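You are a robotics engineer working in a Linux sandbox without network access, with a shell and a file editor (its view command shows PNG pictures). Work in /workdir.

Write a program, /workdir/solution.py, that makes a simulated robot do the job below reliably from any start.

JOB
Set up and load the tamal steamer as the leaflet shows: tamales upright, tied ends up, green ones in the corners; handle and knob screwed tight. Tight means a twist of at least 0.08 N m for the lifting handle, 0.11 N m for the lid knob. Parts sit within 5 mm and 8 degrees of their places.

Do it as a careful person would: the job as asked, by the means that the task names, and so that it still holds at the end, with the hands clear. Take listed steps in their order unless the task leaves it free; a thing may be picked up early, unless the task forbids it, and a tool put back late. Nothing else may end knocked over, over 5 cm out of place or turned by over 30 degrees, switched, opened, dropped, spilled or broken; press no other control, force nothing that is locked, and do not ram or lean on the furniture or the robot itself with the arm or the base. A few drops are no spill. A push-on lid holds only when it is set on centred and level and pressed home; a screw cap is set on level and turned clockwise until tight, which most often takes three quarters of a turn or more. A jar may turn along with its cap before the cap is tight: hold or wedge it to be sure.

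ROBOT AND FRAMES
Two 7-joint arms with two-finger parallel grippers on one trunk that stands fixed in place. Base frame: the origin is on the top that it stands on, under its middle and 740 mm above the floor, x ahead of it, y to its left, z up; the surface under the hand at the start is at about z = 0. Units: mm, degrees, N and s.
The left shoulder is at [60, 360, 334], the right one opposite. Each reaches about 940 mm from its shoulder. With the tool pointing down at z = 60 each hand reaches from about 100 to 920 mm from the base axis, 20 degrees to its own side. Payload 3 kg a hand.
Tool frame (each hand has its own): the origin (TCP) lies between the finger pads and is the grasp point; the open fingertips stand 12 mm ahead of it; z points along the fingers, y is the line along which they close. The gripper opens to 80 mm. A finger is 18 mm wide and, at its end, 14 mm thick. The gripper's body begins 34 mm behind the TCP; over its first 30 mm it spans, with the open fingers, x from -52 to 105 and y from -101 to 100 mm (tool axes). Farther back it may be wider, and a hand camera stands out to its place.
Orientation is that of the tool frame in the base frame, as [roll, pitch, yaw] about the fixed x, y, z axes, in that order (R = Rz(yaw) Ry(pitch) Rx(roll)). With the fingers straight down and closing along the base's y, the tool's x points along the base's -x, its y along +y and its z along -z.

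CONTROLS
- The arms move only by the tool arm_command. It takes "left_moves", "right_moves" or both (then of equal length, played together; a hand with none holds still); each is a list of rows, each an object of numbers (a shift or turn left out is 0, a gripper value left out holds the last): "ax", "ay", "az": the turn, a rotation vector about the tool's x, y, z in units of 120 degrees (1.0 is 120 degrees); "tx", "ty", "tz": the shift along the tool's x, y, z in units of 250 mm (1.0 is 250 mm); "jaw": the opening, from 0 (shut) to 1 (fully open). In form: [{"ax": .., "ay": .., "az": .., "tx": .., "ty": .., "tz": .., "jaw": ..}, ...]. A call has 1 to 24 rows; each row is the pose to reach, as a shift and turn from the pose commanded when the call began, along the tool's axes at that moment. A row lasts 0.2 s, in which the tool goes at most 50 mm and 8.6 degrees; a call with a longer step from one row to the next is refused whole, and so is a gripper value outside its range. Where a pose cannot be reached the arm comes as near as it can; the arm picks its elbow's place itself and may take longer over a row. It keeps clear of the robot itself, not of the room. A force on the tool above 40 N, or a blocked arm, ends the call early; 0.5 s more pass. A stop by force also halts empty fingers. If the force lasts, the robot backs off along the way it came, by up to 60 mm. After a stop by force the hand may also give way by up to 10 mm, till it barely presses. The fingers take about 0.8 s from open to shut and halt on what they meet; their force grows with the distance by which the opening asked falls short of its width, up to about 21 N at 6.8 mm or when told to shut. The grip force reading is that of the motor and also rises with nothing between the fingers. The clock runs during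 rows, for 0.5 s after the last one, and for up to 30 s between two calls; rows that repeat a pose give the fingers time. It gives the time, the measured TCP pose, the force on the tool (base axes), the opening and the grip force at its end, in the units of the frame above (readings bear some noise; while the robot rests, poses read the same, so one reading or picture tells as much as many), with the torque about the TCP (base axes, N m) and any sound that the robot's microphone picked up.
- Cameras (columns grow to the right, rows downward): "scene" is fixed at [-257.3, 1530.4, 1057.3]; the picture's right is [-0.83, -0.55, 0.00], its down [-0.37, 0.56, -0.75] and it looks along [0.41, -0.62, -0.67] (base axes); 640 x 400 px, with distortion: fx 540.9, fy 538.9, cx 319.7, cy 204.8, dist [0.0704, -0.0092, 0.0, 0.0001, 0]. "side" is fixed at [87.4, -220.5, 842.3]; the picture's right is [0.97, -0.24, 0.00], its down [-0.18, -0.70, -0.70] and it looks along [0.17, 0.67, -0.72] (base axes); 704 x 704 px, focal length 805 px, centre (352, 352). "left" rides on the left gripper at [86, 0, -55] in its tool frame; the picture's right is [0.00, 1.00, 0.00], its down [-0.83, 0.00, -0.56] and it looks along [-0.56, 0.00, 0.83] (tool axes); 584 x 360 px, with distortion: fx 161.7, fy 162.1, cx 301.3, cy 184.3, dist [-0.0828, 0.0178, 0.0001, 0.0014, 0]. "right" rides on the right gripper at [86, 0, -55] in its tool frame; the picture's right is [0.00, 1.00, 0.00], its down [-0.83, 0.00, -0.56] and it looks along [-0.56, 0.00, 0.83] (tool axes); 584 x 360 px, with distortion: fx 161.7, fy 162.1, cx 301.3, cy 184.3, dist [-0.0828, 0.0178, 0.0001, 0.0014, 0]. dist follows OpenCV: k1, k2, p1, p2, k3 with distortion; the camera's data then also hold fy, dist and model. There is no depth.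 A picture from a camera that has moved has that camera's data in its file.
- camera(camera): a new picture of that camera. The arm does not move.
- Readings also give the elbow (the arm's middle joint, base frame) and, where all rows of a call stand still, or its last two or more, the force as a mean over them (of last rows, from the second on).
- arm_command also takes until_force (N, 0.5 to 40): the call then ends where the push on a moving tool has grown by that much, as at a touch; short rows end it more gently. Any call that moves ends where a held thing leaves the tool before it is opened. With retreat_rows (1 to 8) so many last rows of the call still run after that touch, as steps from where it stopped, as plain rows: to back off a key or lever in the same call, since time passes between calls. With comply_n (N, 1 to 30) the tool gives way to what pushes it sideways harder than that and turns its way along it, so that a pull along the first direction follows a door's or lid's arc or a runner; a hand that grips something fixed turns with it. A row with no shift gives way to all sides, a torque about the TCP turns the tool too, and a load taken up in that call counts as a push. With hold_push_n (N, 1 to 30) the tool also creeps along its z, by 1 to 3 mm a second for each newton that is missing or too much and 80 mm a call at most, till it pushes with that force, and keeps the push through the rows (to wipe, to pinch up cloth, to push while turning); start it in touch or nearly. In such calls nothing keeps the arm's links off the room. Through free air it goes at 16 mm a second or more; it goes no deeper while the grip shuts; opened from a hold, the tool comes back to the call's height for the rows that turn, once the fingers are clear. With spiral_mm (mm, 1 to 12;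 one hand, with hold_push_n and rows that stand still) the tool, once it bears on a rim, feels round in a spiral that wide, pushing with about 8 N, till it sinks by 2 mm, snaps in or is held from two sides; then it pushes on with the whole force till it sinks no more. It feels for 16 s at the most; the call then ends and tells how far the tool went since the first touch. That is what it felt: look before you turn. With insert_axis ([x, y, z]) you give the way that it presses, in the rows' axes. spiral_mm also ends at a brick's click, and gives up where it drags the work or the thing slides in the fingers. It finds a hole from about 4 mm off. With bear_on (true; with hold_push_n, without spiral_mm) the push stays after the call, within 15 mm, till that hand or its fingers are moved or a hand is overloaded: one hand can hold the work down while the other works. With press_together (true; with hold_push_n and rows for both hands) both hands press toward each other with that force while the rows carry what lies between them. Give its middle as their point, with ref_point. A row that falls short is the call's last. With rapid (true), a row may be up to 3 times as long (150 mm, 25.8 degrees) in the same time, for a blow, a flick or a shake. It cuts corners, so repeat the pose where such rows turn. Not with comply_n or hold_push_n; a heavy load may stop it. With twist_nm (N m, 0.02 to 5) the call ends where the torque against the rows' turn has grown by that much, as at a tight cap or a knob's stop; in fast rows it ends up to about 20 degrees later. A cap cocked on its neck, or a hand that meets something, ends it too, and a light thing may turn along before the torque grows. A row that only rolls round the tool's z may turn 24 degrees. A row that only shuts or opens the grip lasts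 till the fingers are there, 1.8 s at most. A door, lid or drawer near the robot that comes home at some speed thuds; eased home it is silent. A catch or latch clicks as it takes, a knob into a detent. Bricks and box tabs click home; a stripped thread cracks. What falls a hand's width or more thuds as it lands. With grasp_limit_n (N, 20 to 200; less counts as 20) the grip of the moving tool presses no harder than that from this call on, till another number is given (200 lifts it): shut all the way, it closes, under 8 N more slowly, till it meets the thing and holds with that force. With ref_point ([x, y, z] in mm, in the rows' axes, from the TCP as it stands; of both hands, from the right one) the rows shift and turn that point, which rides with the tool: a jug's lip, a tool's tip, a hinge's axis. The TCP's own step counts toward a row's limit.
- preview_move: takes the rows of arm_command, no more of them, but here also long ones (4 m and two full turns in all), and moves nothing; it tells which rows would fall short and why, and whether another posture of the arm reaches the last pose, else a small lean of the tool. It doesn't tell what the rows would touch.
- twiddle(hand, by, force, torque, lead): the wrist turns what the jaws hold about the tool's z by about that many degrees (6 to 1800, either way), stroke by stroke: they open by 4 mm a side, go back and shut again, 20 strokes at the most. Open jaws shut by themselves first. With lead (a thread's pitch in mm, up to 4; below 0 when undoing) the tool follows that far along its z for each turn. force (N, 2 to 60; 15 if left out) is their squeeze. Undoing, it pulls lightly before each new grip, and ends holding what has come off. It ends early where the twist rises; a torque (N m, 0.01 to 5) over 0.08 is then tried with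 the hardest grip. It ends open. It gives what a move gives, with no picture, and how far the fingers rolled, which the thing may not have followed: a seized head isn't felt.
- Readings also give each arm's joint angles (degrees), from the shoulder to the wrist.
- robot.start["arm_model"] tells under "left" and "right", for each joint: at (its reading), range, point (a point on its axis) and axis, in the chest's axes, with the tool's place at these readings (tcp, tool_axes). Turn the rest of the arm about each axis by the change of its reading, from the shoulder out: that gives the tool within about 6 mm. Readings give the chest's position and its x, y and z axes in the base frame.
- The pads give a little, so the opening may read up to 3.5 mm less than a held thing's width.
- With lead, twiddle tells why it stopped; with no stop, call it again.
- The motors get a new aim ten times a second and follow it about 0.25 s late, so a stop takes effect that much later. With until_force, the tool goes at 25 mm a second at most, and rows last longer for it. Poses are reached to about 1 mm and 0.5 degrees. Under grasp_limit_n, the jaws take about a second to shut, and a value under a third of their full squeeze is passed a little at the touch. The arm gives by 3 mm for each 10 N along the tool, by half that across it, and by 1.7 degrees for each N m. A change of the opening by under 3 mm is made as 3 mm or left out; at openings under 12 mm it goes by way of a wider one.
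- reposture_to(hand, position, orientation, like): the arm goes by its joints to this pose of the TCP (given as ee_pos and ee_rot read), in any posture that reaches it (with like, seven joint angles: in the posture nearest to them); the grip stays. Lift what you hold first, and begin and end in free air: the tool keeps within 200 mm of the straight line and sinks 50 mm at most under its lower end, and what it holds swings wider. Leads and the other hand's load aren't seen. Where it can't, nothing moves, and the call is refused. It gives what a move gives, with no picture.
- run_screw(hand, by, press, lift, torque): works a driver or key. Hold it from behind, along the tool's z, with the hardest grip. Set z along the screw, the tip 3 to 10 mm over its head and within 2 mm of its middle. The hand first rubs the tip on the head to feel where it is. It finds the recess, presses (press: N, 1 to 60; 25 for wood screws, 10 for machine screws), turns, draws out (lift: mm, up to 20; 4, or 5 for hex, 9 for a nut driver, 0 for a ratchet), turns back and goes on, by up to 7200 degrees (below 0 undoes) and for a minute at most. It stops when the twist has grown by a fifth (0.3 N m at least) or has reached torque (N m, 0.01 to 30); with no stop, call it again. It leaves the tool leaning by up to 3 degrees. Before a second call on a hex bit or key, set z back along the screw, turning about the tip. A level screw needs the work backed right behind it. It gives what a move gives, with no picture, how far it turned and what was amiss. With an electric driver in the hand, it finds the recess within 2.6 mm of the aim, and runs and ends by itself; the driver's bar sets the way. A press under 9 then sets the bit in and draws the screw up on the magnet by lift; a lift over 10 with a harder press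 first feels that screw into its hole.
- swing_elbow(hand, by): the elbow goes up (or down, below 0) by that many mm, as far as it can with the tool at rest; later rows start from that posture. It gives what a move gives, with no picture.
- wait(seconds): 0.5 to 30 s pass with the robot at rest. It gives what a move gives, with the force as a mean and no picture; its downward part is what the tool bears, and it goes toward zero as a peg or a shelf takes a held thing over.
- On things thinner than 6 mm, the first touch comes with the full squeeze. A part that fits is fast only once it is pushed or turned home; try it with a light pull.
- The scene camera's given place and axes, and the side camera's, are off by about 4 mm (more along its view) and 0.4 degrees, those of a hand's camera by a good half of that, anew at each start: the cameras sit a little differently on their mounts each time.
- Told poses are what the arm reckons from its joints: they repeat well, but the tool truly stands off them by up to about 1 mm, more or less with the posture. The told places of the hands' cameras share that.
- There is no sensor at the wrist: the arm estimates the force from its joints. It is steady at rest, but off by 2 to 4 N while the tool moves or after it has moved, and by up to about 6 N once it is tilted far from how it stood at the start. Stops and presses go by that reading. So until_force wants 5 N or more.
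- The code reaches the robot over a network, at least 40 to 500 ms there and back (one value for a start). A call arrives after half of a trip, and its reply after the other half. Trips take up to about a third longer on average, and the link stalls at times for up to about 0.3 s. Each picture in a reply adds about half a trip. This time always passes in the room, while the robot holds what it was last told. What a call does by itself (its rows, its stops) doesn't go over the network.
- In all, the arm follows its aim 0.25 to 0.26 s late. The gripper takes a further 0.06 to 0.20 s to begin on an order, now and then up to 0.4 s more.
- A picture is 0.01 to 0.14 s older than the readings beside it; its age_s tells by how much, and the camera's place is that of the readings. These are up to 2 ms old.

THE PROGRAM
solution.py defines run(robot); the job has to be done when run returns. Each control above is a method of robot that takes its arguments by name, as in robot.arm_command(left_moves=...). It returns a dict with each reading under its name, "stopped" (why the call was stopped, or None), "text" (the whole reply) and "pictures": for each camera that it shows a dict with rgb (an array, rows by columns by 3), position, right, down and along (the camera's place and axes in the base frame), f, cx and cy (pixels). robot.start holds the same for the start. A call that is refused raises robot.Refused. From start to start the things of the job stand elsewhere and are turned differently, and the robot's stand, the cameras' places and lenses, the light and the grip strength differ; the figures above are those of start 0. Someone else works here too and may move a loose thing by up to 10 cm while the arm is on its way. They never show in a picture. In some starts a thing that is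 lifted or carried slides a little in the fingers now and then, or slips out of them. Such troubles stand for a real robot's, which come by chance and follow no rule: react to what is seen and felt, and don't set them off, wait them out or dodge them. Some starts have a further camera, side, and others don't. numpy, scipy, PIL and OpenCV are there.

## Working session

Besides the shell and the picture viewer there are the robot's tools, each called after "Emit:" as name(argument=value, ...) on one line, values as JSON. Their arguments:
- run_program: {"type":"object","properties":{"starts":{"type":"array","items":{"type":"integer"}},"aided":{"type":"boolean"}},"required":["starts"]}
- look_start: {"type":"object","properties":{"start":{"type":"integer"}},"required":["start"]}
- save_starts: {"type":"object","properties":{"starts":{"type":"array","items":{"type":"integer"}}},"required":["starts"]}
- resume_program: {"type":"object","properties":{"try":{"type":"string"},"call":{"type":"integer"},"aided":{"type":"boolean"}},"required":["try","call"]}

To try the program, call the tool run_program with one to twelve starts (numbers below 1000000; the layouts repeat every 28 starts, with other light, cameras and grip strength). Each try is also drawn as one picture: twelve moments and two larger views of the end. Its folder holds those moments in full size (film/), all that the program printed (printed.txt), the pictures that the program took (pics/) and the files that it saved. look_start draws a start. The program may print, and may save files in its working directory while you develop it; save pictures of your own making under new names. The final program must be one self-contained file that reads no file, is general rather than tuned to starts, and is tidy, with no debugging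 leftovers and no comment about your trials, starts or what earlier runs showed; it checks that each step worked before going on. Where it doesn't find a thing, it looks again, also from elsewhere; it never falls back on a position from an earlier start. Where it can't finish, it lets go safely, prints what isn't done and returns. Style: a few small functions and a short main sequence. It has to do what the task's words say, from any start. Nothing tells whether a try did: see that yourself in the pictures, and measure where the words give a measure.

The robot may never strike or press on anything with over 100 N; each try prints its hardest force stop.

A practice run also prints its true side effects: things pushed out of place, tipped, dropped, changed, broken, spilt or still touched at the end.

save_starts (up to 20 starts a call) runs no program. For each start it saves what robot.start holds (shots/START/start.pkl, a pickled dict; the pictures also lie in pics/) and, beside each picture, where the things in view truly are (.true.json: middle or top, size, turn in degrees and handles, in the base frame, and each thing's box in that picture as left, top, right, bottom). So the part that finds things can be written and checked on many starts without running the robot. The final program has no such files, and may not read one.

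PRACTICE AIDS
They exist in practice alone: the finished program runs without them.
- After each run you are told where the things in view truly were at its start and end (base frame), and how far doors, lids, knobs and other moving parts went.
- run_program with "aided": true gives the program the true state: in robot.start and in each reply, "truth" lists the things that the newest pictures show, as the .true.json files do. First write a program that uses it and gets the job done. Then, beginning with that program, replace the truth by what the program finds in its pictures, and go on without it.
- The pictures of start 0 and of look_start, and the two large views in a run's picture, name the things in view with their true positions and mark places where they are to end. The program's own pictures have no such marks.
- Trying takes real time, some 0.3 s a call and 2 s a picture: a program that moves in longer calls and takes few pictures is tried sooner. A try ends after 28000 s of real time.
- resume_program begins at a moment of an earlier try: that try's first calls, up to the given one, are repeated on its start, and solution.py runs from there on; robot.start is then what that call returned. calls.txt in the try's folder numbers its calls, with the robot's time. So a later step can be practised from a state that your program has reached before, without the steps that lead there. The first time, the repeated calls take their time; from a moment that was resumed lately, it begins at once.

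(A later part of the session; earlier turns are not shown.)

Emit:
run_program(starts=[160,161,162,163,164,165,166,167,168,169,170,171])

```text
start 160: the program ran to its end; ended at 1164 s after 755 calls; force stops 1, the hardest at 40 N; side effects: none; picture: runs/084_start160/film.png
truly, at the start (base frame, mm): tamal steamer pot middle [306.0, 554.0, 49.0], turned -80.0 degrees; steaming rack middle [302.0, 961.0, 25.0], turned -126.0 degrees; silver divider middle [340.0, 734.0, 33.0], turned 0.0 degrees; red divider middle [340.0, 802.0, 33.0], turned 0.0 degrees; silver divider middle [340.0, 700.0, 33.0], turned 0.0 degrees; red divider middle [340.0, 768.0, 33.0], turned 0.0 degrees; banana-leaf tamal middle [376.0, 353.0, 28.0], turned -90.0 degrees; banana-leaf tamal middle [379.0, 287.0, 28.0], turned -85.0 degrees; banana-leaf tamal middle [383.0, 215.0, 28.0], turned -88.0 degrees; banana-leaf tamal middle [387.0, 149.0, 28.0], turned -83.0 degrees; corn-husk tamal middle [241.0, 351.0, 28.0], turned -84.0 degrees; corn-husk tamal middle [245.0, 277.0, 28.0], turned -89.0 degrees; corn-husk tamal middle [249.0, 209.0, 28.0], turned -86.0 degrees; corn-husk tamal middle [253.0, 135.0, 28.0], turned -91.0 degrees; domed steamer lid middle [529.0, 851.0, 34.0], turned -90.0 degrees; lifting handle middle [195.0, 780.0, 39.0], turned -90.0 degrees
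truly, at the end (base frame, mm): tamal steamer pot middle [307.0, 559.0, 49.0], turned -83.0 degrees; steaming rack middle [307.0, 559.0, 29.0], turned 139.0 degrees; red divider middle [304.0, 583.0, 51.0], turned 7.0 degrees; silver divider middle [331.0, 563.0, 51.0], turned 97.0 degrees; red divider middle [311.0, 537.0, 51.0], turned 7.0 degrees; banana-leaf tamal middle [359.0, 521.0, 73.0], turned -82.0 degrees; banana-leaf tamal middle [269.0, 509.0, 73.0], turned -82.0 degrees; banana-leaf tamal middle [347.0, 609.0, 73.0], turned -83.0 degrees; banana-leaf tamal middle [257.0, 597.0, 73.0], turned -83.0 degrees; corn-husk tamal middle [356.0, 566.0, 73.0], turned -82.0 degrees; corn-husk tamal middle [316.0, 512.0, 73.0], turned 7.0 degrees; corn-husk tamal middle [301.0, 607.0, 73.0], turned 6.0 degrees; corn-husk tamal middle [259.0, 554.0, 73.0], turned -83.0 degrees; domed steamer lid middle [307.0, 560.0, 124.0], turned -95.0 degrees; lid knob middle [307.0, 560.0, 162.0], turned -66.0 degrees; leaflet middle [626.0, 498.0, 133.0], turned -95.0 degrees
Trouble with a silver divider: it slipped out of the fingers.
Trouble with a corn tamal: it slipped out of the fingers.
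The steamer is set up and loaded.

start 161: the program ran to its end; ended at 1174 s after 726 calls; force stops 0; side effects: none; picture: runs/084_start161/film.png
truly, at the start (base frame, mm): tamal steamer pot middle [291.0, 535.0, 49.0], turned -89.0 degrees; steaming rack middle [331.0, 966.0, 25.0], turned -100.0 degrees; silver divider middle [340.0, 734.0, 33.0], turned 0.0 degrees; red divider middle [340.0, 802.0, 33.0], turned 0.0 degrees; silver divider middle [340.0, 700.0, 33.0], turned 0.0 degrees; red divider middle [340.0, 768.0, 33.0], turned 0.0 degrees; banana-leaf tamal middle [402.0, 365.0, 28.0], turned -88.0 degrees; banana-leaf tamal middle [407.0, 300.0, 28.0], turned -83.0 degrees; banana-leaf tamal middle [414.0, 227.0, 28.0], turned -86.0 degrees; banana-leaf tamal middle [419.0, 162.0, 28.0], turned -81.0 degrees; corn-husk tamal middle [267.0, 359.0, 28.0], turned -82.0 degrees; corn-husk tamal middle [273.0, 285.0, 28.0], turned -87.0 degrees; corn-husk tamal middle [279.0, 218.0, 28.0], turned -84.0 degrees; corn-husk tamal middle [285.0, 144.0, 28.0], turned -89.0 degrees; domed steamer lid middle [535.0, 902.0, 34.0], turned -88.0 degrees; lifting handle middle [195.0, 780.0, 39.0], turned -90.0 degrees
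truly, at the end (base frame, mm): tamal steamer pot middle [312.0, 500.0, 49.0], turned -93.0 degrees; steaming rack middle [310.0, 501.0, 29.0], turned 55.0 degrees; silver divider middle [288.0, 501.0, 51.0], turned 87.0 degrees; red divider middle [313.0, 523.0, 51.0], turned -3.0 degrees; silver divider middle [335.0, 499.0, 51.0], turned 87.0 degrees; red divider middle [311.0, 476.0, 51.0], turned -3.0 degrees; banana-leaf tamal middle [354.0, 452.0, 73.0], turned -93.0 degrees; banana-leaf tamal middle [261.0, 456.0, 73.0], turned -93.0 degrees; banana-leaf tamal middle [359.0, 543.0, 73.0], turned -93.0 degrees; banana-leaf tamal middle [268.0, 548.0, 73.0], turned -93.0 degrees; corn-husk tamal middle [358.0, 498.0, 73.0], turned -93.0 degrees; corn-husk tamal middle [306.0, 452.0, 73.0], turned -3.0 degrees; corn-husk tamal middle [310.0, 546.0, 73.0], turned -3.0 degrees; corn-husk tamal middle [262.0, 504.0, 73.0], turned -93.0 degrees; domed steamer lid middle [311.0, 501.0, 124.0], turned -91.0 degrees; lifting handle middle [310.0, 501.0, 81.0], turned 78.0 degrees
Trouble with the rack: the arm fell short of a pose.
The steamer is set up and loaded.

start 162: the program ran to its end; ended at 1453 s after 819 calls; force stops 0; side effects: none; picture: runs/084_start162/film.png
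truly, at the start (base frame, mm): tamal steamer pot middle [286.0, 547.0, 49.0], turned -91.0 degrees; steaming rack middle [195.0, 912.0, 25.0], turned -90.0 degrees; silver divider middle [340.0, 734.0, 33.0], turned 0.0 degrees; red divider middle [340.0, 802.0, 33.0], turned 0.0 degrees; silver divider middle [340.0, 700.0, 33.0], turned 0.0 degrees; red divider middle [340.0, 768.0, 33.0], turned 0.0 degrees; banana-leaf tamal middle [370.0, 386.0, 28.0], turned -92.0 degrees; banana-leaf tamal middle [371.0, 320.0, 28.0], turned -87.0 degrees; banana-leaf tamal middle [372.0, 248.0, 28.0], turned -90.0 degrees; banana-leaf tamal middle [373.0, 182.0, 28.0], turned -85.0 degrees; corn-husk tamal middle [235.0, 389.0, 28.0], turned -86.0 degrees; corn-husk tamal middle [236.0, 315.0, 28.0], turned -91.0 degrees; corn-husk tamal middle [237.0, 248.0, 28.0], turned -88.0 degrees; corn-husk tamal middle [238.0, 173.0, 28.0], turned -93.0 degrees; domed steamer lid middle [453.0, 963.0, 34.0], turned -84.0 degrees; lifting handle middle [195.0, 780.0, 39.0], turned -90.0 degrees
truly, at the end (base frame, mm): tamal steamer pot middle [288.0, 551.0, 49.0], turned -93.0 degrees; steaming rack middle [289.0, 551.0, 29.0], turned 28.0 degrees; silver divider middle [265.0, 553.0, 51.0], turned 87.0 degrees; red divider middle [289.0, 575.0, 51.0], turned -4.0 degrees; silver divider middle [312.0, 550.0, 51.0], turned 87.0 degrees; red divider middle [288.0, 528.0, 51.0], turned -4.0 degrees; banana-leaf tamal middle [331.0, 502.0, 73.0], turned -94.0 degrees; banana-leaf tamal middle [240.0, 508.0, 73.0], turned -94.0 degrees; banana-leaf tamal middle [337.0, 591.0, 73.0], turned -94.0 degrees; banana-leaf tamal middle [247.0, 598.0, 73.0], turned -94.0 degrees; corn-husk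 tamal middle [337.0, 547.0, 73.0], turned -94.0 degrees; corn-husk tamal middle [286.0, 504.0, 73.0], turned -4.0 degrees; corn-husk tamal middle [293.0, 598.0, 73.0], turned -4.0 degrees; corn-husk tamal middle [241.0, 555.0, 73.0], turned -94.0 degrees; domed steamer lid middle [289.0, 551.0, 124.0], turned -94.0 degrees; lifting handle middle [289.0, 551.0, 81.0], turned 67.0 degrees
Trouble with a green tamal: the grip missed.
Trouble with a corn tamal: it slipped out of the fingers.
Trouble with a corn tamal: it slipped out of the fingers.
The steamer is set up and loaded.

start 163: the program ran to its end; ended at 1066 s after 655 calls; force stops 0; side effects: none; picture: runs/084_start163/film.png
truly, at the start (base frame, mm): tamal steamer pot middle [311.0, 566.0, 49.0], turned -92.0 degrees; steaming rack middle [264.0, 927.0, 25.0], turned -93.0 degrees; silver divider middle [340.0, 734.0, 33.0], turned 0.0 degrees; red divider middle [340.0, 802.0, 33.0], turned 0.0 degrees; silver divider middle [340.0, 700.0, 33.0], turned 0.0 degrees; red divider middle [340.0, 768.0, 33.0], turned 0.0 degrees; banana-leaf tamal middle [421.0, 356.0, 28.0], turned -108.0 degrees; banana-leaf tamal middle [404.0, 293.0, 28.0], turned -103.0 degrees; banana-leaf tamal middle [384.0, 223.0, 28.0], turned -106.0 degrees; banana-leaf tamal middle [367.0, 160.0, 28.0], turned -101.0 degrees; corn-husk tamal middle [292.0, 397.0, 28.0], turned -102.0 degrees; corn-husk tamal middle [272.0, 325.0, 28.0], turned -107.0 degrees; corn-husk tamal middle [255.0, 260.0, 28.0], turned -104.0 degrees; corn-husk tamal middle [235.0, 189.0, 28.0], turned -109.0 degrees; domed steamer lid middle [490.0, 939.0, 34.0], turned -79.0 degrees; lifting handle middle [195.0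, 780.0, 39.0], turned -90.0 degrees
truly, at the end (base frame, mm): tamal steamer pot middle [314.0, 564.0, 49.0], turned -93.0 degrees; steaming rack middle [315.0, 563.0, 29.0], turned -138.0 degrees; silver divider middle [291.0, 565.0, 51.0], turned 87.0 degrees; red divider middle [316.0, 586.0, 51.0], turned -3.0 degrees; silver divider middle [338.0, 562.0, 51.0], turned 87.0 degrees; red divider middle [313.0, 540.0, 51.0], turned -3.0 degrees; banana-leaf tamal middle [356.0, 512.0, 73.0], turned -93.0 degrees; banana-leaf tamal middle [265.0, 519.0, 73.0], turned -93.0 degrees; banana-leaf tamal middle [360.0, 606.0, 73.0], turned -93.0 degrees; banana-leaf tamal middle [271.0, 609.0, 73.0], turned -93.0 degrees; corn-husk tamal middle [361.0, 560.0, 73.0], turned -93.0 degrees; corn-husk tamal middle [312.0, 512.0, 73.0], turned -3.0 degrees; corn-husk tamal middle [317.0, 610.0, 73.0], turned -3.0 degrees; corn-husk tamal middle [264.0, 565.0, 73.0], turned -93.0 degrees; domed steamer lid middle [314.0, 562.0, 124.0], turned -97.0 degrees; lifting handle middle [315.0, 563.0, 81.0], turned -97.0 degrees
The steamer is set up and loaded.

start 164: the program ran to its end; ended at 3159 s after 1795 calls; force stops 0; side effects: none; picture: runs/084_start164/film.png
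truly, at the start (base frame, mm): tamal steamer pot middle [318.0, 559.0, 49.0], turned -93.0 degrees; steaming rack middle [273.0, 947.0, 25.0], turned -83.0 degrees; silver divider middle [340.0, 734.0, 33.0], turned 0.0 degrees; red divider middle [340.0, 802.0, 33.0], turned 0.0 degrees; silver divider middle [340.0, 700.0, 33.0], turned 0.0 degrees; red divider middle [340.0, 768.0, 33.0], turned 0.0 degrees; banana-leaf tamal middle [399.0, 341.0, 28.0], turned -105.0 degrees; banana-leaf tamal middle [384.0, 277.0, 28.0], turned -100.0 degrees; banana-leaf tamal middle [369.0, 206.0, 28.0], turned -103.0 degrees; banana-leaf tamal middle [355.0, 142.0, 28.0], turned -98.0 degrees; corn-husk tamal middle [268.0, 375.0, 28.0], turned -99.0 degrees; corn-husk tamal middle [252.0, 302.0, 28.0], turned -104.0 degrees; corn-husk tamal middle [237.0, 237.0, 28.0], turned -101.0 degrees; corn-husk tamal middle [221.0, 164.0, 28.0], turned -106.0 degrees; domed steamer lid middle [484.0, 932.0, 34.0], turned -90.0 degrees; lifting handle middle [195.0, 780.0, 39.0], turned -90.0 degrees
truly, at the end (base frame, mm): tamal steamer pot middle [314.0, 525.0, 49.0], turned -98.0 degrees; steaming rack middle [305.0, 523.0, 29.0], turned -128.0 degrees; silver divider middle [291.0, 527.0, 51.0], turned 82.0 degrees; red divider middle [317.0, 549.0, 51.0], turned -5.0 degrees; silver divider middle [337.0, 524.0, 51.0], turned 82.0 degrees; red divider middle [310.0, 502.0, 51.0], turned 177.0 degrees; banana-leaf tamal middle [350.0, 480.0, 75.0], turned -93.0 degrees; banana-leaf tamal middle [267.0, 485.0, 74.0], turned -92.0 degrees; banana-leaf tamal middle [372.0, 568.0, 73.0], turned -95.0 degrees; banana-leaf tamal middle [279.0, 572.0, 73.0], turned -98.0 degrees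; corn-husk tamal middle [361.0, 521.0, 73.0], turned -97.0 degrees; corn-husk tamal middle [306.0, 480.0, 74.0], turned -7.0 degrees; corn-husk tamal middle [321.0, 573.0, 73.0], turned -8.0 degrees; corn-husk tamal middle [261.0, 534.0, 73.0], turned -100.0 degrees; domed steamer lid middle [362.0, 396.0, 93.0], turned -7.0 degrees; lifting handle middle [305.0, 523.0, 81.0], turned -99.0 degrees
Trouble with a red divider: it slipped out of the fingers.
Trouble with what fell: it slipped out of the fingers.
Trouble with a red divider: it does not go into its place.
Trouble with a green tamal: it slipped out of the fingers.
Trouble with a green tamal: the grip missed.
Trouble with the lid: it was lost from sight.
Trouble with the lid: it is nowhere to be seen.
Trouble with the lid: it does not go into its place.
Trouble with the lid: it was lost from sight.
Trouble with the lid: it slipped out of the fingers.
Trouble with the lid: it slipped out of the fingers.
Trouble with the lid: it is nowhere to be seen.
Trouble with the lid: it is nowhere to be seen.
Not done: the lid, the knob, tightening the knob

start 165: the program ran to its end; ended at 1264 s after 683 calls; force stops 0; side effects: none; picture: runs/084_start165/film.png
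truly, at the start (base frame, mm): tamal steamer pot middle [299.0, 566.0, 49.0], turned -94.0 degrees; steaming rack middle [246.0, 970.0, 25.0], turned -81.0 degrees; silver divider middle [340.0, 734.0, 33.0], turned 0.0 degrees; red divider middle [340.0, 802.0, 33.0], turned 0.0 degrees; silver divider middle [340.0, 700.0, 33.0], turned 0.0 degrees; red divider middle [340.0, 768.0, 33.0], turned 0.0 degrees; banana-leaf tamal middle [360.0, 344.0, 28.0], turned -103.0 degrees; banana-leaf tamal middle [350.0, 280.0, 28.0], turned -98.0 degrees; banana-leaf tamal middle [337.0, 208.0, 28.0], turned -101.0 degrees; banana-leaf tamal middle [326.0, 143.0, 28.0], turned -96.0 degrees; corn-husk tamal middle [228.0, 372.0, 28.0], turned -97.0 degrees; corn-husk tamal middle [216.0, 299.0, 28.0], turned -102.0 degrees; corn-husk tamal middle [205.0, 232.0, 28.0], turned -99.0 degrees; corn-husk tamal middle [192.0, 159.0, 28.0], turned -104.0 degrees; domed steamer lid middle [513.0, 956.0, 34.0], turned -76.0 degrees; lifting handle middle [195.0, 780.0, 39.0], turned -90.0 degrees
truly, at the end (base frame, mm): tamal steamer pot middle [300.0, 567.0, 49.0], turned -95.0 degrees; steaming rack middle [300.0, 567.0, 29.0], turned -139.0 degrees; silver divider middle [277.0, 570.0, 51.0], turned 85.0 degrees; red divider middle [303.0, 591.0, 51.0], turned -6.0 degrees; silver divider middle [324.0, 565.0, 51.0], turned 85.0 degrees; red divider middle [298.0, 544.0, 51.0], turned -6.0 degrees; banana-leaf tamal middle [339.0, 517.0, 73.0], turned -95.0 degrees; banana-leaf tamal middle [248.0, 526.0, 73.0], turned -95.0 degrees; banana-leaf tamal middle [350.0, 608.0, 73.0], turned -96.0 degrees; banana-leaf tamal middle [260.0, 617.0, 73.0], turned -96.0 degrees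; corn-husk tamal middle [347.0, 562.0, 73.0], turned -96.0 degrees; corn-husk tamal middle [251.0, 572.0, 73.0], turned -96.0 degrees; corn-husk tamal middle [296.0, 519.0, 73.0], turned -5.0 degrees; corn-husk tamal middle [305.0, 614.0, 73.0], turned -6.0 degrees; domed steamer lid middle [298.0, 568.0, 124.0], turned -92.0 degrees; lifting handle middle [300.0, 567.0, 81.0], turned -112.0 degrees
Trouble with a corn tamal: it was lost from sight.
The steamer is set up and loaded.

start 166: the program ran to its end; ended at 1194 s after 700 calls; force stops 0; side effects: none; picture: runs/084_start166/film.png
truly, at the start (base frame, mm): tamal steamer pot middle [304.0, 563.0, 49.0], turned -95.0 degrees; steaming rack middle [240.0, 952.0, 25.0], turned -77.0 degrees; silver divider middle [340.0, 734.0, 33.0], turned 0.0 degrees; red divider middle [340.0, 802.0, 33.0], turned 0.0 degrees; silver divider middle [340.0, 700.0, 33.0], turned 0.0 degrees; red divider middle [340.0, 768.0, 33.0], turned 0.0 degrees; banana-leaf tamal middle [381.0, 369.0, 28.0], turned -89.0 degrees; banana-leaf tamal middle [386.0, 303.0, 28.0], turned -84.0 degrees; banana-leaf tamal middle [391.0, 231.0, 28.0], turned -87.0 degrees; banana-leaf tamal middle [395.0, 165.0, 28.0], turned -82.0 degrees; corn-husk tamal middle [246.0, 364.0, 28.0], turned -83.0 degrees; corn-husk tamal middle [251.0, 290.0, 28.0], turned -88.0 degrees; corn-husk tamal middle [256.0, 223.0, 28.0], turned -85.0 degrees; corn-husk tamal middle [261.0, 149.0, 28.0], turned -90.0 degrees; domed steamer lid middle [476.0, 952.0, 34.0], turned -84.0 degrees; lifting handle middle [195.0, 780.0, 39.0], turned -90.0 degrees
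truly, at the end (base frame, mm): tamal steamer pot middle [304.0, 556.0, 49.0], turned -98.0 degrees; steaming rack middle [304.0, 556.0, 29.0], turned -148.0 degrees; silver divider middle [281.0, 559.0, 51.0], turned 82.0 degrees; red divider middle [307.0, 579.0, 51.0], turned -8.0 degrees; silver divider middle [327.0, 552.0, 51.0], turned 82.0 degrees; red divider middle [301.0, 533.0, 51.0], turned -8.0 degrees; banana-leaf tamal middle [342.0, 504.0, 73.0], turned -98.0 degrees; banana-leaf tamal middle [252.0, 516.0, 73.0], turned -98.0 degrees; banana-leaf tamal middle [355.0, 592.0, 73.0], turned -97.0 degrees; banana-leaf tamal middle [263.0, 605.0, 73.0], turned -97.0 degrees; corn-husk tamal middle [349.0, 549.0, 73.0], turned -98.0 degrees; corn-husk tamal middle [298.0, 506.0, 73.0], turned -8.0 degrees; corn-husk tamal middle [310.0, 600.0, 73.0], turned -8.0 degrees; corn-husk tamal middle [255.0, 562.0, 73.0], turned -98.0 degrees; domed steamer lid middle [305.0, 555.0, 124.0], turned -86.0 degrees; lifting handle middle [304.0, 556.0, 81.0], turned -124.0 degrees
Trouble with a corn tamal: the fingers met something.
The steamer is set up and loaded.

start 167: the program ran to its end; ended at 1196 s after 758 calls; force stops 0; side effects: none; picture: runs/084_start167/film.png
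truly, at the start (base frame, mm): tamal steamer pot middle [335.0, 550.0, 49.0], turned -91.0 degrees; steaming rack middle [281.0, 959.0, 25.0], turned -113.0 degrees; silver divider middle [340.0, 734.0, 33.0], turned 0.0 degrees; red divider middle [340.0, 802.0, 33.0], turned 0.0 degrees; silver divider middle [340.0, 700.0, 33.0], turned 0.0 degrees; red divider middle [340.0, 768.0, 33.0], turned 0.0 degrees; banana-leaf tamal middle [353.0, 377.0, 28.0], turned -97.0 degrees; banana-leaf tamal middle [348.0, 312.0, 28.0], turned -92.0 degrees; banana-leaf tamal middle [343.0, 239.0, 28.0], turned -95.0 degrees; banana-leaf tamal middle [338.0, 174.0, 28.0], turned -90.0 degrees; corn-husk tamal middle [219.0, 392.0, 28.0], turned -91.0 degrees; corn-husk tamal middle [213.0, 318.0, 28.0], turned -96.0 degrees; corn-husk tamal middle [208.0, 251.0, 28.0], turned -93.0 degrees; corn-husk tamal middle [202.0, 177.0, 28.0], turned -98.0 degrees; domed steamer lid middle [534.0, 882.0, 34.0], turned -89.0 degrees; lifting handle middle [195.0, 780.0, 39.0], turned -90.0 degrees
truly, at the end (base frame, mm): tamal steamer pot middle [335.0, 550.0, 49.0], turned -91.0 degrees; steaming rack middle [333.0, 550.0, 29.0], turned -152.0 degrees; silver divider middle [310.0, 550.0, 51.0], turned 89.0 degrees; red divider middle [334.0, 573.0, 51.0], turned 0.0 degrees; silver divider middle [357.0, 550.0, 51.0], turned 89.0 degrees; red divider middle [334.0, 527.0, 51.0], turned 0.0 degrees; banana-leaf tamal middle [289.0, 504.0, 73.0], turned -90.0 degrees; banana-leaf tamal middle [379.0, 595.0, 73.0], turned -90.0 degrees; banana-leaf tamal middle [377.0, 504.0, 73.0], turned -90.0 degrees; banana-leaf tamal middle [289.0, 595.0, 73.0], turned -90.0 degrees; corn-husk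 tamal middle [381.0, 550.0, 73.0], turned -90.0 degrees; corn-husk tamal middle [333.0, 500.0, 73.0], turned 0.0 degrees; corn-husk tamal middle [333.0, 597.0, 73.0], turned 0.0 degrees; corn-husk tamal middle [285.0, 550.0, 73.0], turned -90.0 degrees; domed steamer lid middle [334.0, 549.0, 124.0], turned -96.0 degrees; lifting handle middle [333.0, 550.0, 81.0], turned -96.0 degrees
Trouble with a green tamal: it slipped out of the fingers.
Trouble with a green tamal: it slipped out of the fingers.
Trouble with a green tamal: the grip missed.
The steamer is set up and loaded.

start 168: the program ran to its end; ended at 1170 s after 701 calls; force stops 1, the hardest at 40 N; side effects: none; picture: runs/084_start168/film.png
truly, at the start (base frame, mm): tamal steamer pot middle [358.0, 552.0, 49.0], turned -101.0 degrees; steaming rack middle [178.0, 944.0, 25.0], turned -111.0 degrees; silver divider middle [340.0, 734.0, 33.0], turned 0.0 degrees; red divider middle [340.0, 802.0, 33.0], turned 0.0 degrees; silver divider middle [340.0, 700.0, 33.0], turned 0.0 degrees; red divider middle [340.0, 768.0, 33.0], turned 0.0 degrees; banana-leaf tamal middle [378.0, 365.0, 28.0], turned -93.0 degrees; banana-leaf tamal middle [379.0, 300.0, 28.0], turned -88.0 degrees; banana-leaf tamal middle [380.0, 227.0, 28.0], turned -91.0 degrees; banana-leaf tamal middle [380.0, 161.0, 28.0], turned -86.0 degrees; corn-husk tamal middle [243.0, 369.0, 28.0], turned -87.0 degrees; corn-husk tamal middle [244.0, 295.0, 28.0], turned -92.0 degrees; corn-husk tamal middle [245.0, 228.0, 28.0], turned -89.0 degrees; corn-husk tamal middle [245.0, 153.0, 28.0], turned -94.0 degrees; domed steamer lid middle [491.0, 951.0, 34.0], turned -107.0 degrees; lifting handle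 middle [195.0, 780.0, 39.0], turned -90.0 degrees
truly, at the end (base frame, mm): tamal steamer pot middle [358.0, 551.0, 49.0], turned -101.0 degrees; steaming rack middle [357.0, 550.0, 29.0], turned 30.0 degrees; silver divider middle [334.0, 556.0, 51.0], turned 79.0 degrees; red divider middle [362.0, 574.0, 51.0], turned -11.0 degrees; silver divider middle [381.0, 546.0, 51.0], turned 79.0 degrees; red divider middle [353.0, 528.0, 51.0], turned -11.0 degrees; banana-leaf tamal middle [394.0, 497.0, 73.0], turned -102.0 degrees; corn-husk tamal middle [403.0, 542.0, 73.0], turned -101.0 degrees; corn-husk tamal middle [346.0, 502.0, 73.0], turned -12.0 degrees; corn-husk tamal middle [365.0, 597.0, 73.0], turned -11.0 degrees; corn-husk tamal middle [309.0, 560.0, 73.0], turned -101.0 degrees; domed steamer lid middle [358.0, 550.0, 124.0], turned -120.0 degrees; lifting handle middle [357.0, 550.0, 81.0], turned 81.0 degrees; lid knob middle [358.0, 550.0, 162.0], turned -49.0 degrees; leaflet middle [635.0, 572.0, 133.0], turned -88.0 degrees; tamal board middle [318.0, 262.0, 7.0], turned -90.0 degrees
The steamer is set up and loaded.

start 169: the program ran to its end; ended at 1407 s after 690 calls; force stops 1, the hardest at 40 N; side effects: none; picture: runs/084_start169/film.png
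truly, at the start (base frame, mm): tamal steamer pot middle [337.0, 556.0, 49.0], turned -89.0 degrees; steaming rack middle [153.0, 919.0, 25.0], turned -79.0 degrees; silver divider middle [340.0, 734.0, 33.0], turned 0.0 degrees; red divider middle [340.0, 802.0, 33.0], turned 0.0 degrees; silver divider middle [340.0, 700.0, 33.0], turned 0.0 degrees; red divider middle [340.0, 768.0, 33.0], turned 0.0 degrees; banana-leaf tamal middle [402.0, 359.0, 28.0], turned -100.0 degrees; banana-leaf tamal middle [394.0, 294.0, 28.0], turned -95.0 degrees; banana-leaf tamal middle [385.0, 222.0, 28.0], turned -98.0 degrees; banana-leaf tamal middle [377.0, 157.0, 28.0], turned -93.0 degrees; corn-husk tamal middle [268.0, 381.0, 28.0], turned -94.0 degrees; corn-husk tamal middle [259.0, 307.0, 28.0], turned -99.0 degrees; corn-husk tamal middle [251.0, 240.0, 28.0], turned -96.0 degrees; corn-husk tamal middle [242.0, 166.0, 28.0], turned -101.0 degrees; domed steamer lid middle [515.0, 949.0, 34.0], turned -86.0 degrees; lifting handle middle [195.0, 780.0, 39.0], turned -90.0 degrees
truly, at the end (base frame, mm): tamal steamer pot middle [339.0, 554.0, 49.0], turned -89.0 degrees; steaming rack middle [340.0, 555.0, 29.0], turned -121.0 degrees; silver divider middle [316.0, 553.0, 51.0], turned 91.0 degrees; red divider middle [339.0, 578.0, 51.0], turned 2.0 degrees; silver divider middle [363.0, 555.0, 51.0], turned 91.0 degrees; red divider middle [340.0, 531.0, 51.0], turned 2.0 degrees; banana-leaf tamal middle [386.0, 510.0, 73.0], turned -88.0 degrees; banana-leaf tamal middle [295.0, 506.0, 73.0], turned -88.0 degrees; banana-leaf tamal middle [384.0, 599.0, 73.0], turned -88.0 degrees; banana-leaf tamal middle [293.0, 598.0, 73.0], turned -88.0 degrees;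 corn-husk tamal middle [387.0, 556.0, 73.0], turned -88.0 degrees; corn-husk tamal middle [341.0, 506.0, 73.0], turned 2.0 degrees; corn-husk tamal middle [339.0, 601.0, 73.0], turned 1.0 degrees; corn-husk tamal middle [292.0, 552.0, 73.0], turned -89.0 degrees; domed steamer lid middle [340.0, 554.0, 124.0], turned -83.0 degrees; lifting handle middle [340.0, 555.0, 81.0], turned -99.0 degrees
Trouble with a green tamal: the grip missed.
The steamer is set up and loaded.

start 170: the program ran to its end; ended at 1369 s after 869 calls; force stops 0; side effects: none; picture: runs/084_start170/film.png
truly, at the start (base frame, mm): tamal steamer pot middle [303.0, 570.0, 49.0], turned -94.0 degrees; steaming rack middle [141.0, 923.0, 25.0], turned -125.0 degrees; silver divider middle [340.0, 734.0, 33.0], turned 0.0 degrees; red divider middle [340.0, 802.0, 33.0], turned 0.0 degrees; silver divider middle [340.0, 700.0, 33.0], turned 0.0 degrees; red divider middle [340.0, 768.0, 33.0], turned 0.0 degrees; banana-leaf tamal middle [368.0, 403.0, 28.0], turned -90.0 degrees; banana-leaf tamal middle [372.0, 337.0, 28.0], turned -85.0 degrees; banana-leaf tamal middle [375.0, 265.0, 28.0], turned -88.0 degrees; banana-leaf tamal middle [378.0, 199.0, 28.0], turned -83.0 degrees; corn-husk tamal middle [233.0, 401.0, 28.0], turned -84.0 degrees; corn-husk tamal middle [237.0, 327.0, 28.0], turned -89.0 degrees; corn-husk tamal middle [240.0, 260.0, 28.0], turned -86.0 degrees; corn-husk tamal middle [244.0, 185.0, 28.0], turned -91.0 degrees; domed steamer lid middle [530.0, 940.0, 34.0], turned -71.0 degrees; lifting handle middle [195.0, 780.0, 39.0], turned -90.0 degrees
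truly, at the end (base frame, mm): tamal steamer pot middle [304.0, 572.0, 49.0], turned -95.0 degrees; steaming rack middle [305.0, 573.0, 29.0], turned -167.0 degrees; silver divider middle [281.0, 575.0, 51.0], turned 85.0 degrees; red divider middle [306.0, 596.0, 51.0], turned -5.0 degrees; silver divider middle [328.0, 571.0, 51.0], turned 85.0 degrees; red divider middle [303.0, 549.0, 51.0], turned -5.0 degrees; banana-leaf tamal middle [348.0, 522.0, 73.0], turned -94.0 degrees; banana-leaf tamal middle [257.0, 530.0, 73.0], turned -95.0 degrees; banana-leaf tamal middle [353.0, 611.0, 73.0], turned -95.0 degrees; banana-leaf tamal middle [264.0, 620.0, 73.0], turned -93.0 degrees; corn-husk tamal middle [354.0, 568.0, 73.0], turned -95.0 degrees; corn-husk tamal middle [301.0, 524.0, 73.0], turned -5.0 degrees; corn-husk tamal middle [310.0, 621.0, 73.0], turned -5.0 degrees; corn-husk tamal middle [258.0, 576.0, 73.0], turned -95.0 degrees; domed steamer lid middle [305.0, 573.0, 124.0], turned -156.0 degrees; lifting handle middle [305.0, 573.0, 81.0], turned -94.0 degrees
Trouble with the rack: it slipped out of the fingers.
Trouble with a green tamal: it slipped out of the fingers.
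Trouble with a corn tamal: it slipped out of the fingers.
Trouble with a corn tamal: it slipped out of the fingers.
The steamer is set up and loaded.

start 171: the program ran to its end; ended at 1086 s after 697 calls; force stops 1, the hardest at 40 N; side effects: none; picture: runs/084_start171/film.png
truly, at the start (base frame, mm): tamal steamer pot middle [356.0, 555.0, 49.0], turned -88.0 degrees; steaming rack middle [220.0, 939.0, 25.0], turned -105.0 degrees; silver divider middle [340.0, 734.0, 33.0], turned 0.0 degrees; red divider middle [340.0, 802.0, 33.0], turned 0.0 degrees; silver divider middle [340.0, 700.0, 33.0], turned 0.0 degrees; red divider middle [340.0, 768.0, 33.0], turned 0.0 degrees; banana-leaf tamal middle [409.0, 369.0, 28.0], turned -95.0 degrees; banana-leaf tamal middle [407.0, 304.0, 28.0], turned -90.0 degrees; banana-leaf tamal middle [405.0, 231.0, 28.0], turned -93.0 degrees; banana-leaf tamal middle [403.0, 165.0, 28.0], turned -88.0 degrees; corn-husk tamal middle [274.0, 378.0, 28.0], turned -89.0 degrees; corn-husk tamal middle [272.0, 304.0, 28.0], turned -94.0 degrees; corn-husk tamal middle [270.0, 237.0, 28.0], turned -91.0 degrees; corn-husk tamal middle [268.0, 163.0, 28.0], turned -96.0 degrees; domed steamer lid middle [449.0, 933.0, 34.0], turned -95.0 degrees; lifting handle middle [195.0, 780.0, 39.0], turned -90.0 degrees
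truly, at the end (base frame, mm): tamal steamer pot middle [357.0, 553.0, 49.0], turned -88.0 degrees; steaming rack middle [357.0, 553.0, 29.0], turned -148.0 degrees; silver divider middle [333.0, 552.0, 51.0], turned 92.0 degrees; red divider middle [357.0, 577.0, 51.0], turned 2.0 degrees; silver divider middle [380.0, 554.0, 51.0], turned 92.0 degrees; red divider middle [357.0, 530.0, 51.0], turned 2.0 degrees; banana-leaf tamal middle [403.0, 508.0, 73.0], turned -88.0 degrees; banana-leaf tamal middle [312.0, 506.0, 73.0], turned -89.0 degrees; banana-leaf tamal middle [399.0, 598.0, 73.0], turned -88.0 degrees; banana-leaf tamal middle [309.0, 594.0, 73.0], turned -88.0 degrees; corn-husk tamal middle [404.0, 554.0, 73.0], turned -88.0 degrees; corn-husk tamal middle [359.0, 504.0, 73.0], turned 3.0 degrees; corn-husk tamal middle [356.0, 597.0, 73.0], turned 3.0 degrees; corn-husk tamal middle [308.0, 551.0, 73.0], turned -88.0 degrees; domed steamer lid middle [358.0, 553.0, 124.0], turned -109.0 degrees; lifting handle middle [357.0, 553.0, 81.0], turned -102.0 degrees
Trouble with the rack: it slipped out of the fingers.
Trouble with a corn tamal: the hand met something on its way.
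The steamer is set up and loaded.
```

```bash
cd /workdir; cp solution.py final_084.py; cp -r src src_084; ls runs/084_start164; ls runs/084_start164/pics | wc -l; head -c 1500 runs/084_start164/calls.txt; ls runs/084_start164/pics | head -8
```

```text
calls.txt
film
film.png
pics
printed.txt
solution.py
670
1 1.3 s arm_command
2 2.7 s arm_command
3 6.0 s arm_command
4 9.3 s arm_command
5 9.5 s camera
6 12.1 s arm_command
7 13.4 s arm_command
8 13.6 s camera
9 14.8 s arm_command
10 15.0 s camera
11 20.6 s arm_command
12 20.8 s camera
13 24.0 s arm_command
14 24.2 s camera
15 26.8 s arm_command
16 27.0 s camera
17 29.7 s arm_command
18 34.3 s reposture_to
19 36.4 s arm_command
20 36.6 s camera
21 40.1 s arm_command
22 40.3 s camera
23 46.1 s arm_command
24 46.4 s camera
25 50.7 s arm_command
26 51.8 s arm_command
27 52.0 s camera
28 53.4 s arm_command
29 56.5 s arm_command
30 57.4 s arm_command
31 57.5 s camera
32 59.8 s arm_command
33 62.2 s reposture_to
34 67.7 s arm_command
35 67.9 s camera
36 72.0 s arm_command
37 73.3 s arm_command
38 73.5 s camera
39 74.9 s arm_command
40 75.8 s arm_command
41 77.5 s arm_command
42 78.9 s arm_command
43 80.4 s arm_command
44 83.3 s arm_command
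45 84.4 s arm_command
46 89.1 s arm_command
47 90.2 s arm_command
48 91.9 s arm_command
49 95.2 s arm_command
50 96.2 s arm_command
51 96.4 s camera
52 97.6 s arm_command
53 103.2 s arm_command
54 103.4 s camera
55 109.3 s arm_command
56 110.2 s arm_command
57 111.5 s arm_command
58 111.7 s camera
59 113.0 s arm_command
60 114.0 s arm_command
61 115.8 s arm_command
62 117.6 s arm_command
63 119.4 s arm_command
64 121.5 s arm_command
65 122.6 s arm_command
66 124.7 s arm_command
67 125.6 s arm_command
68 126.5 s arm_command
69 129.1 s arm_command
70 130.4 s arm_command
71 131.9 s arm_command
72 133.1 s 000_left.json
000_left.png
000_right.json
000_right.png
000_scene.json
000_scene.png
000_side.json
000_side.png
```

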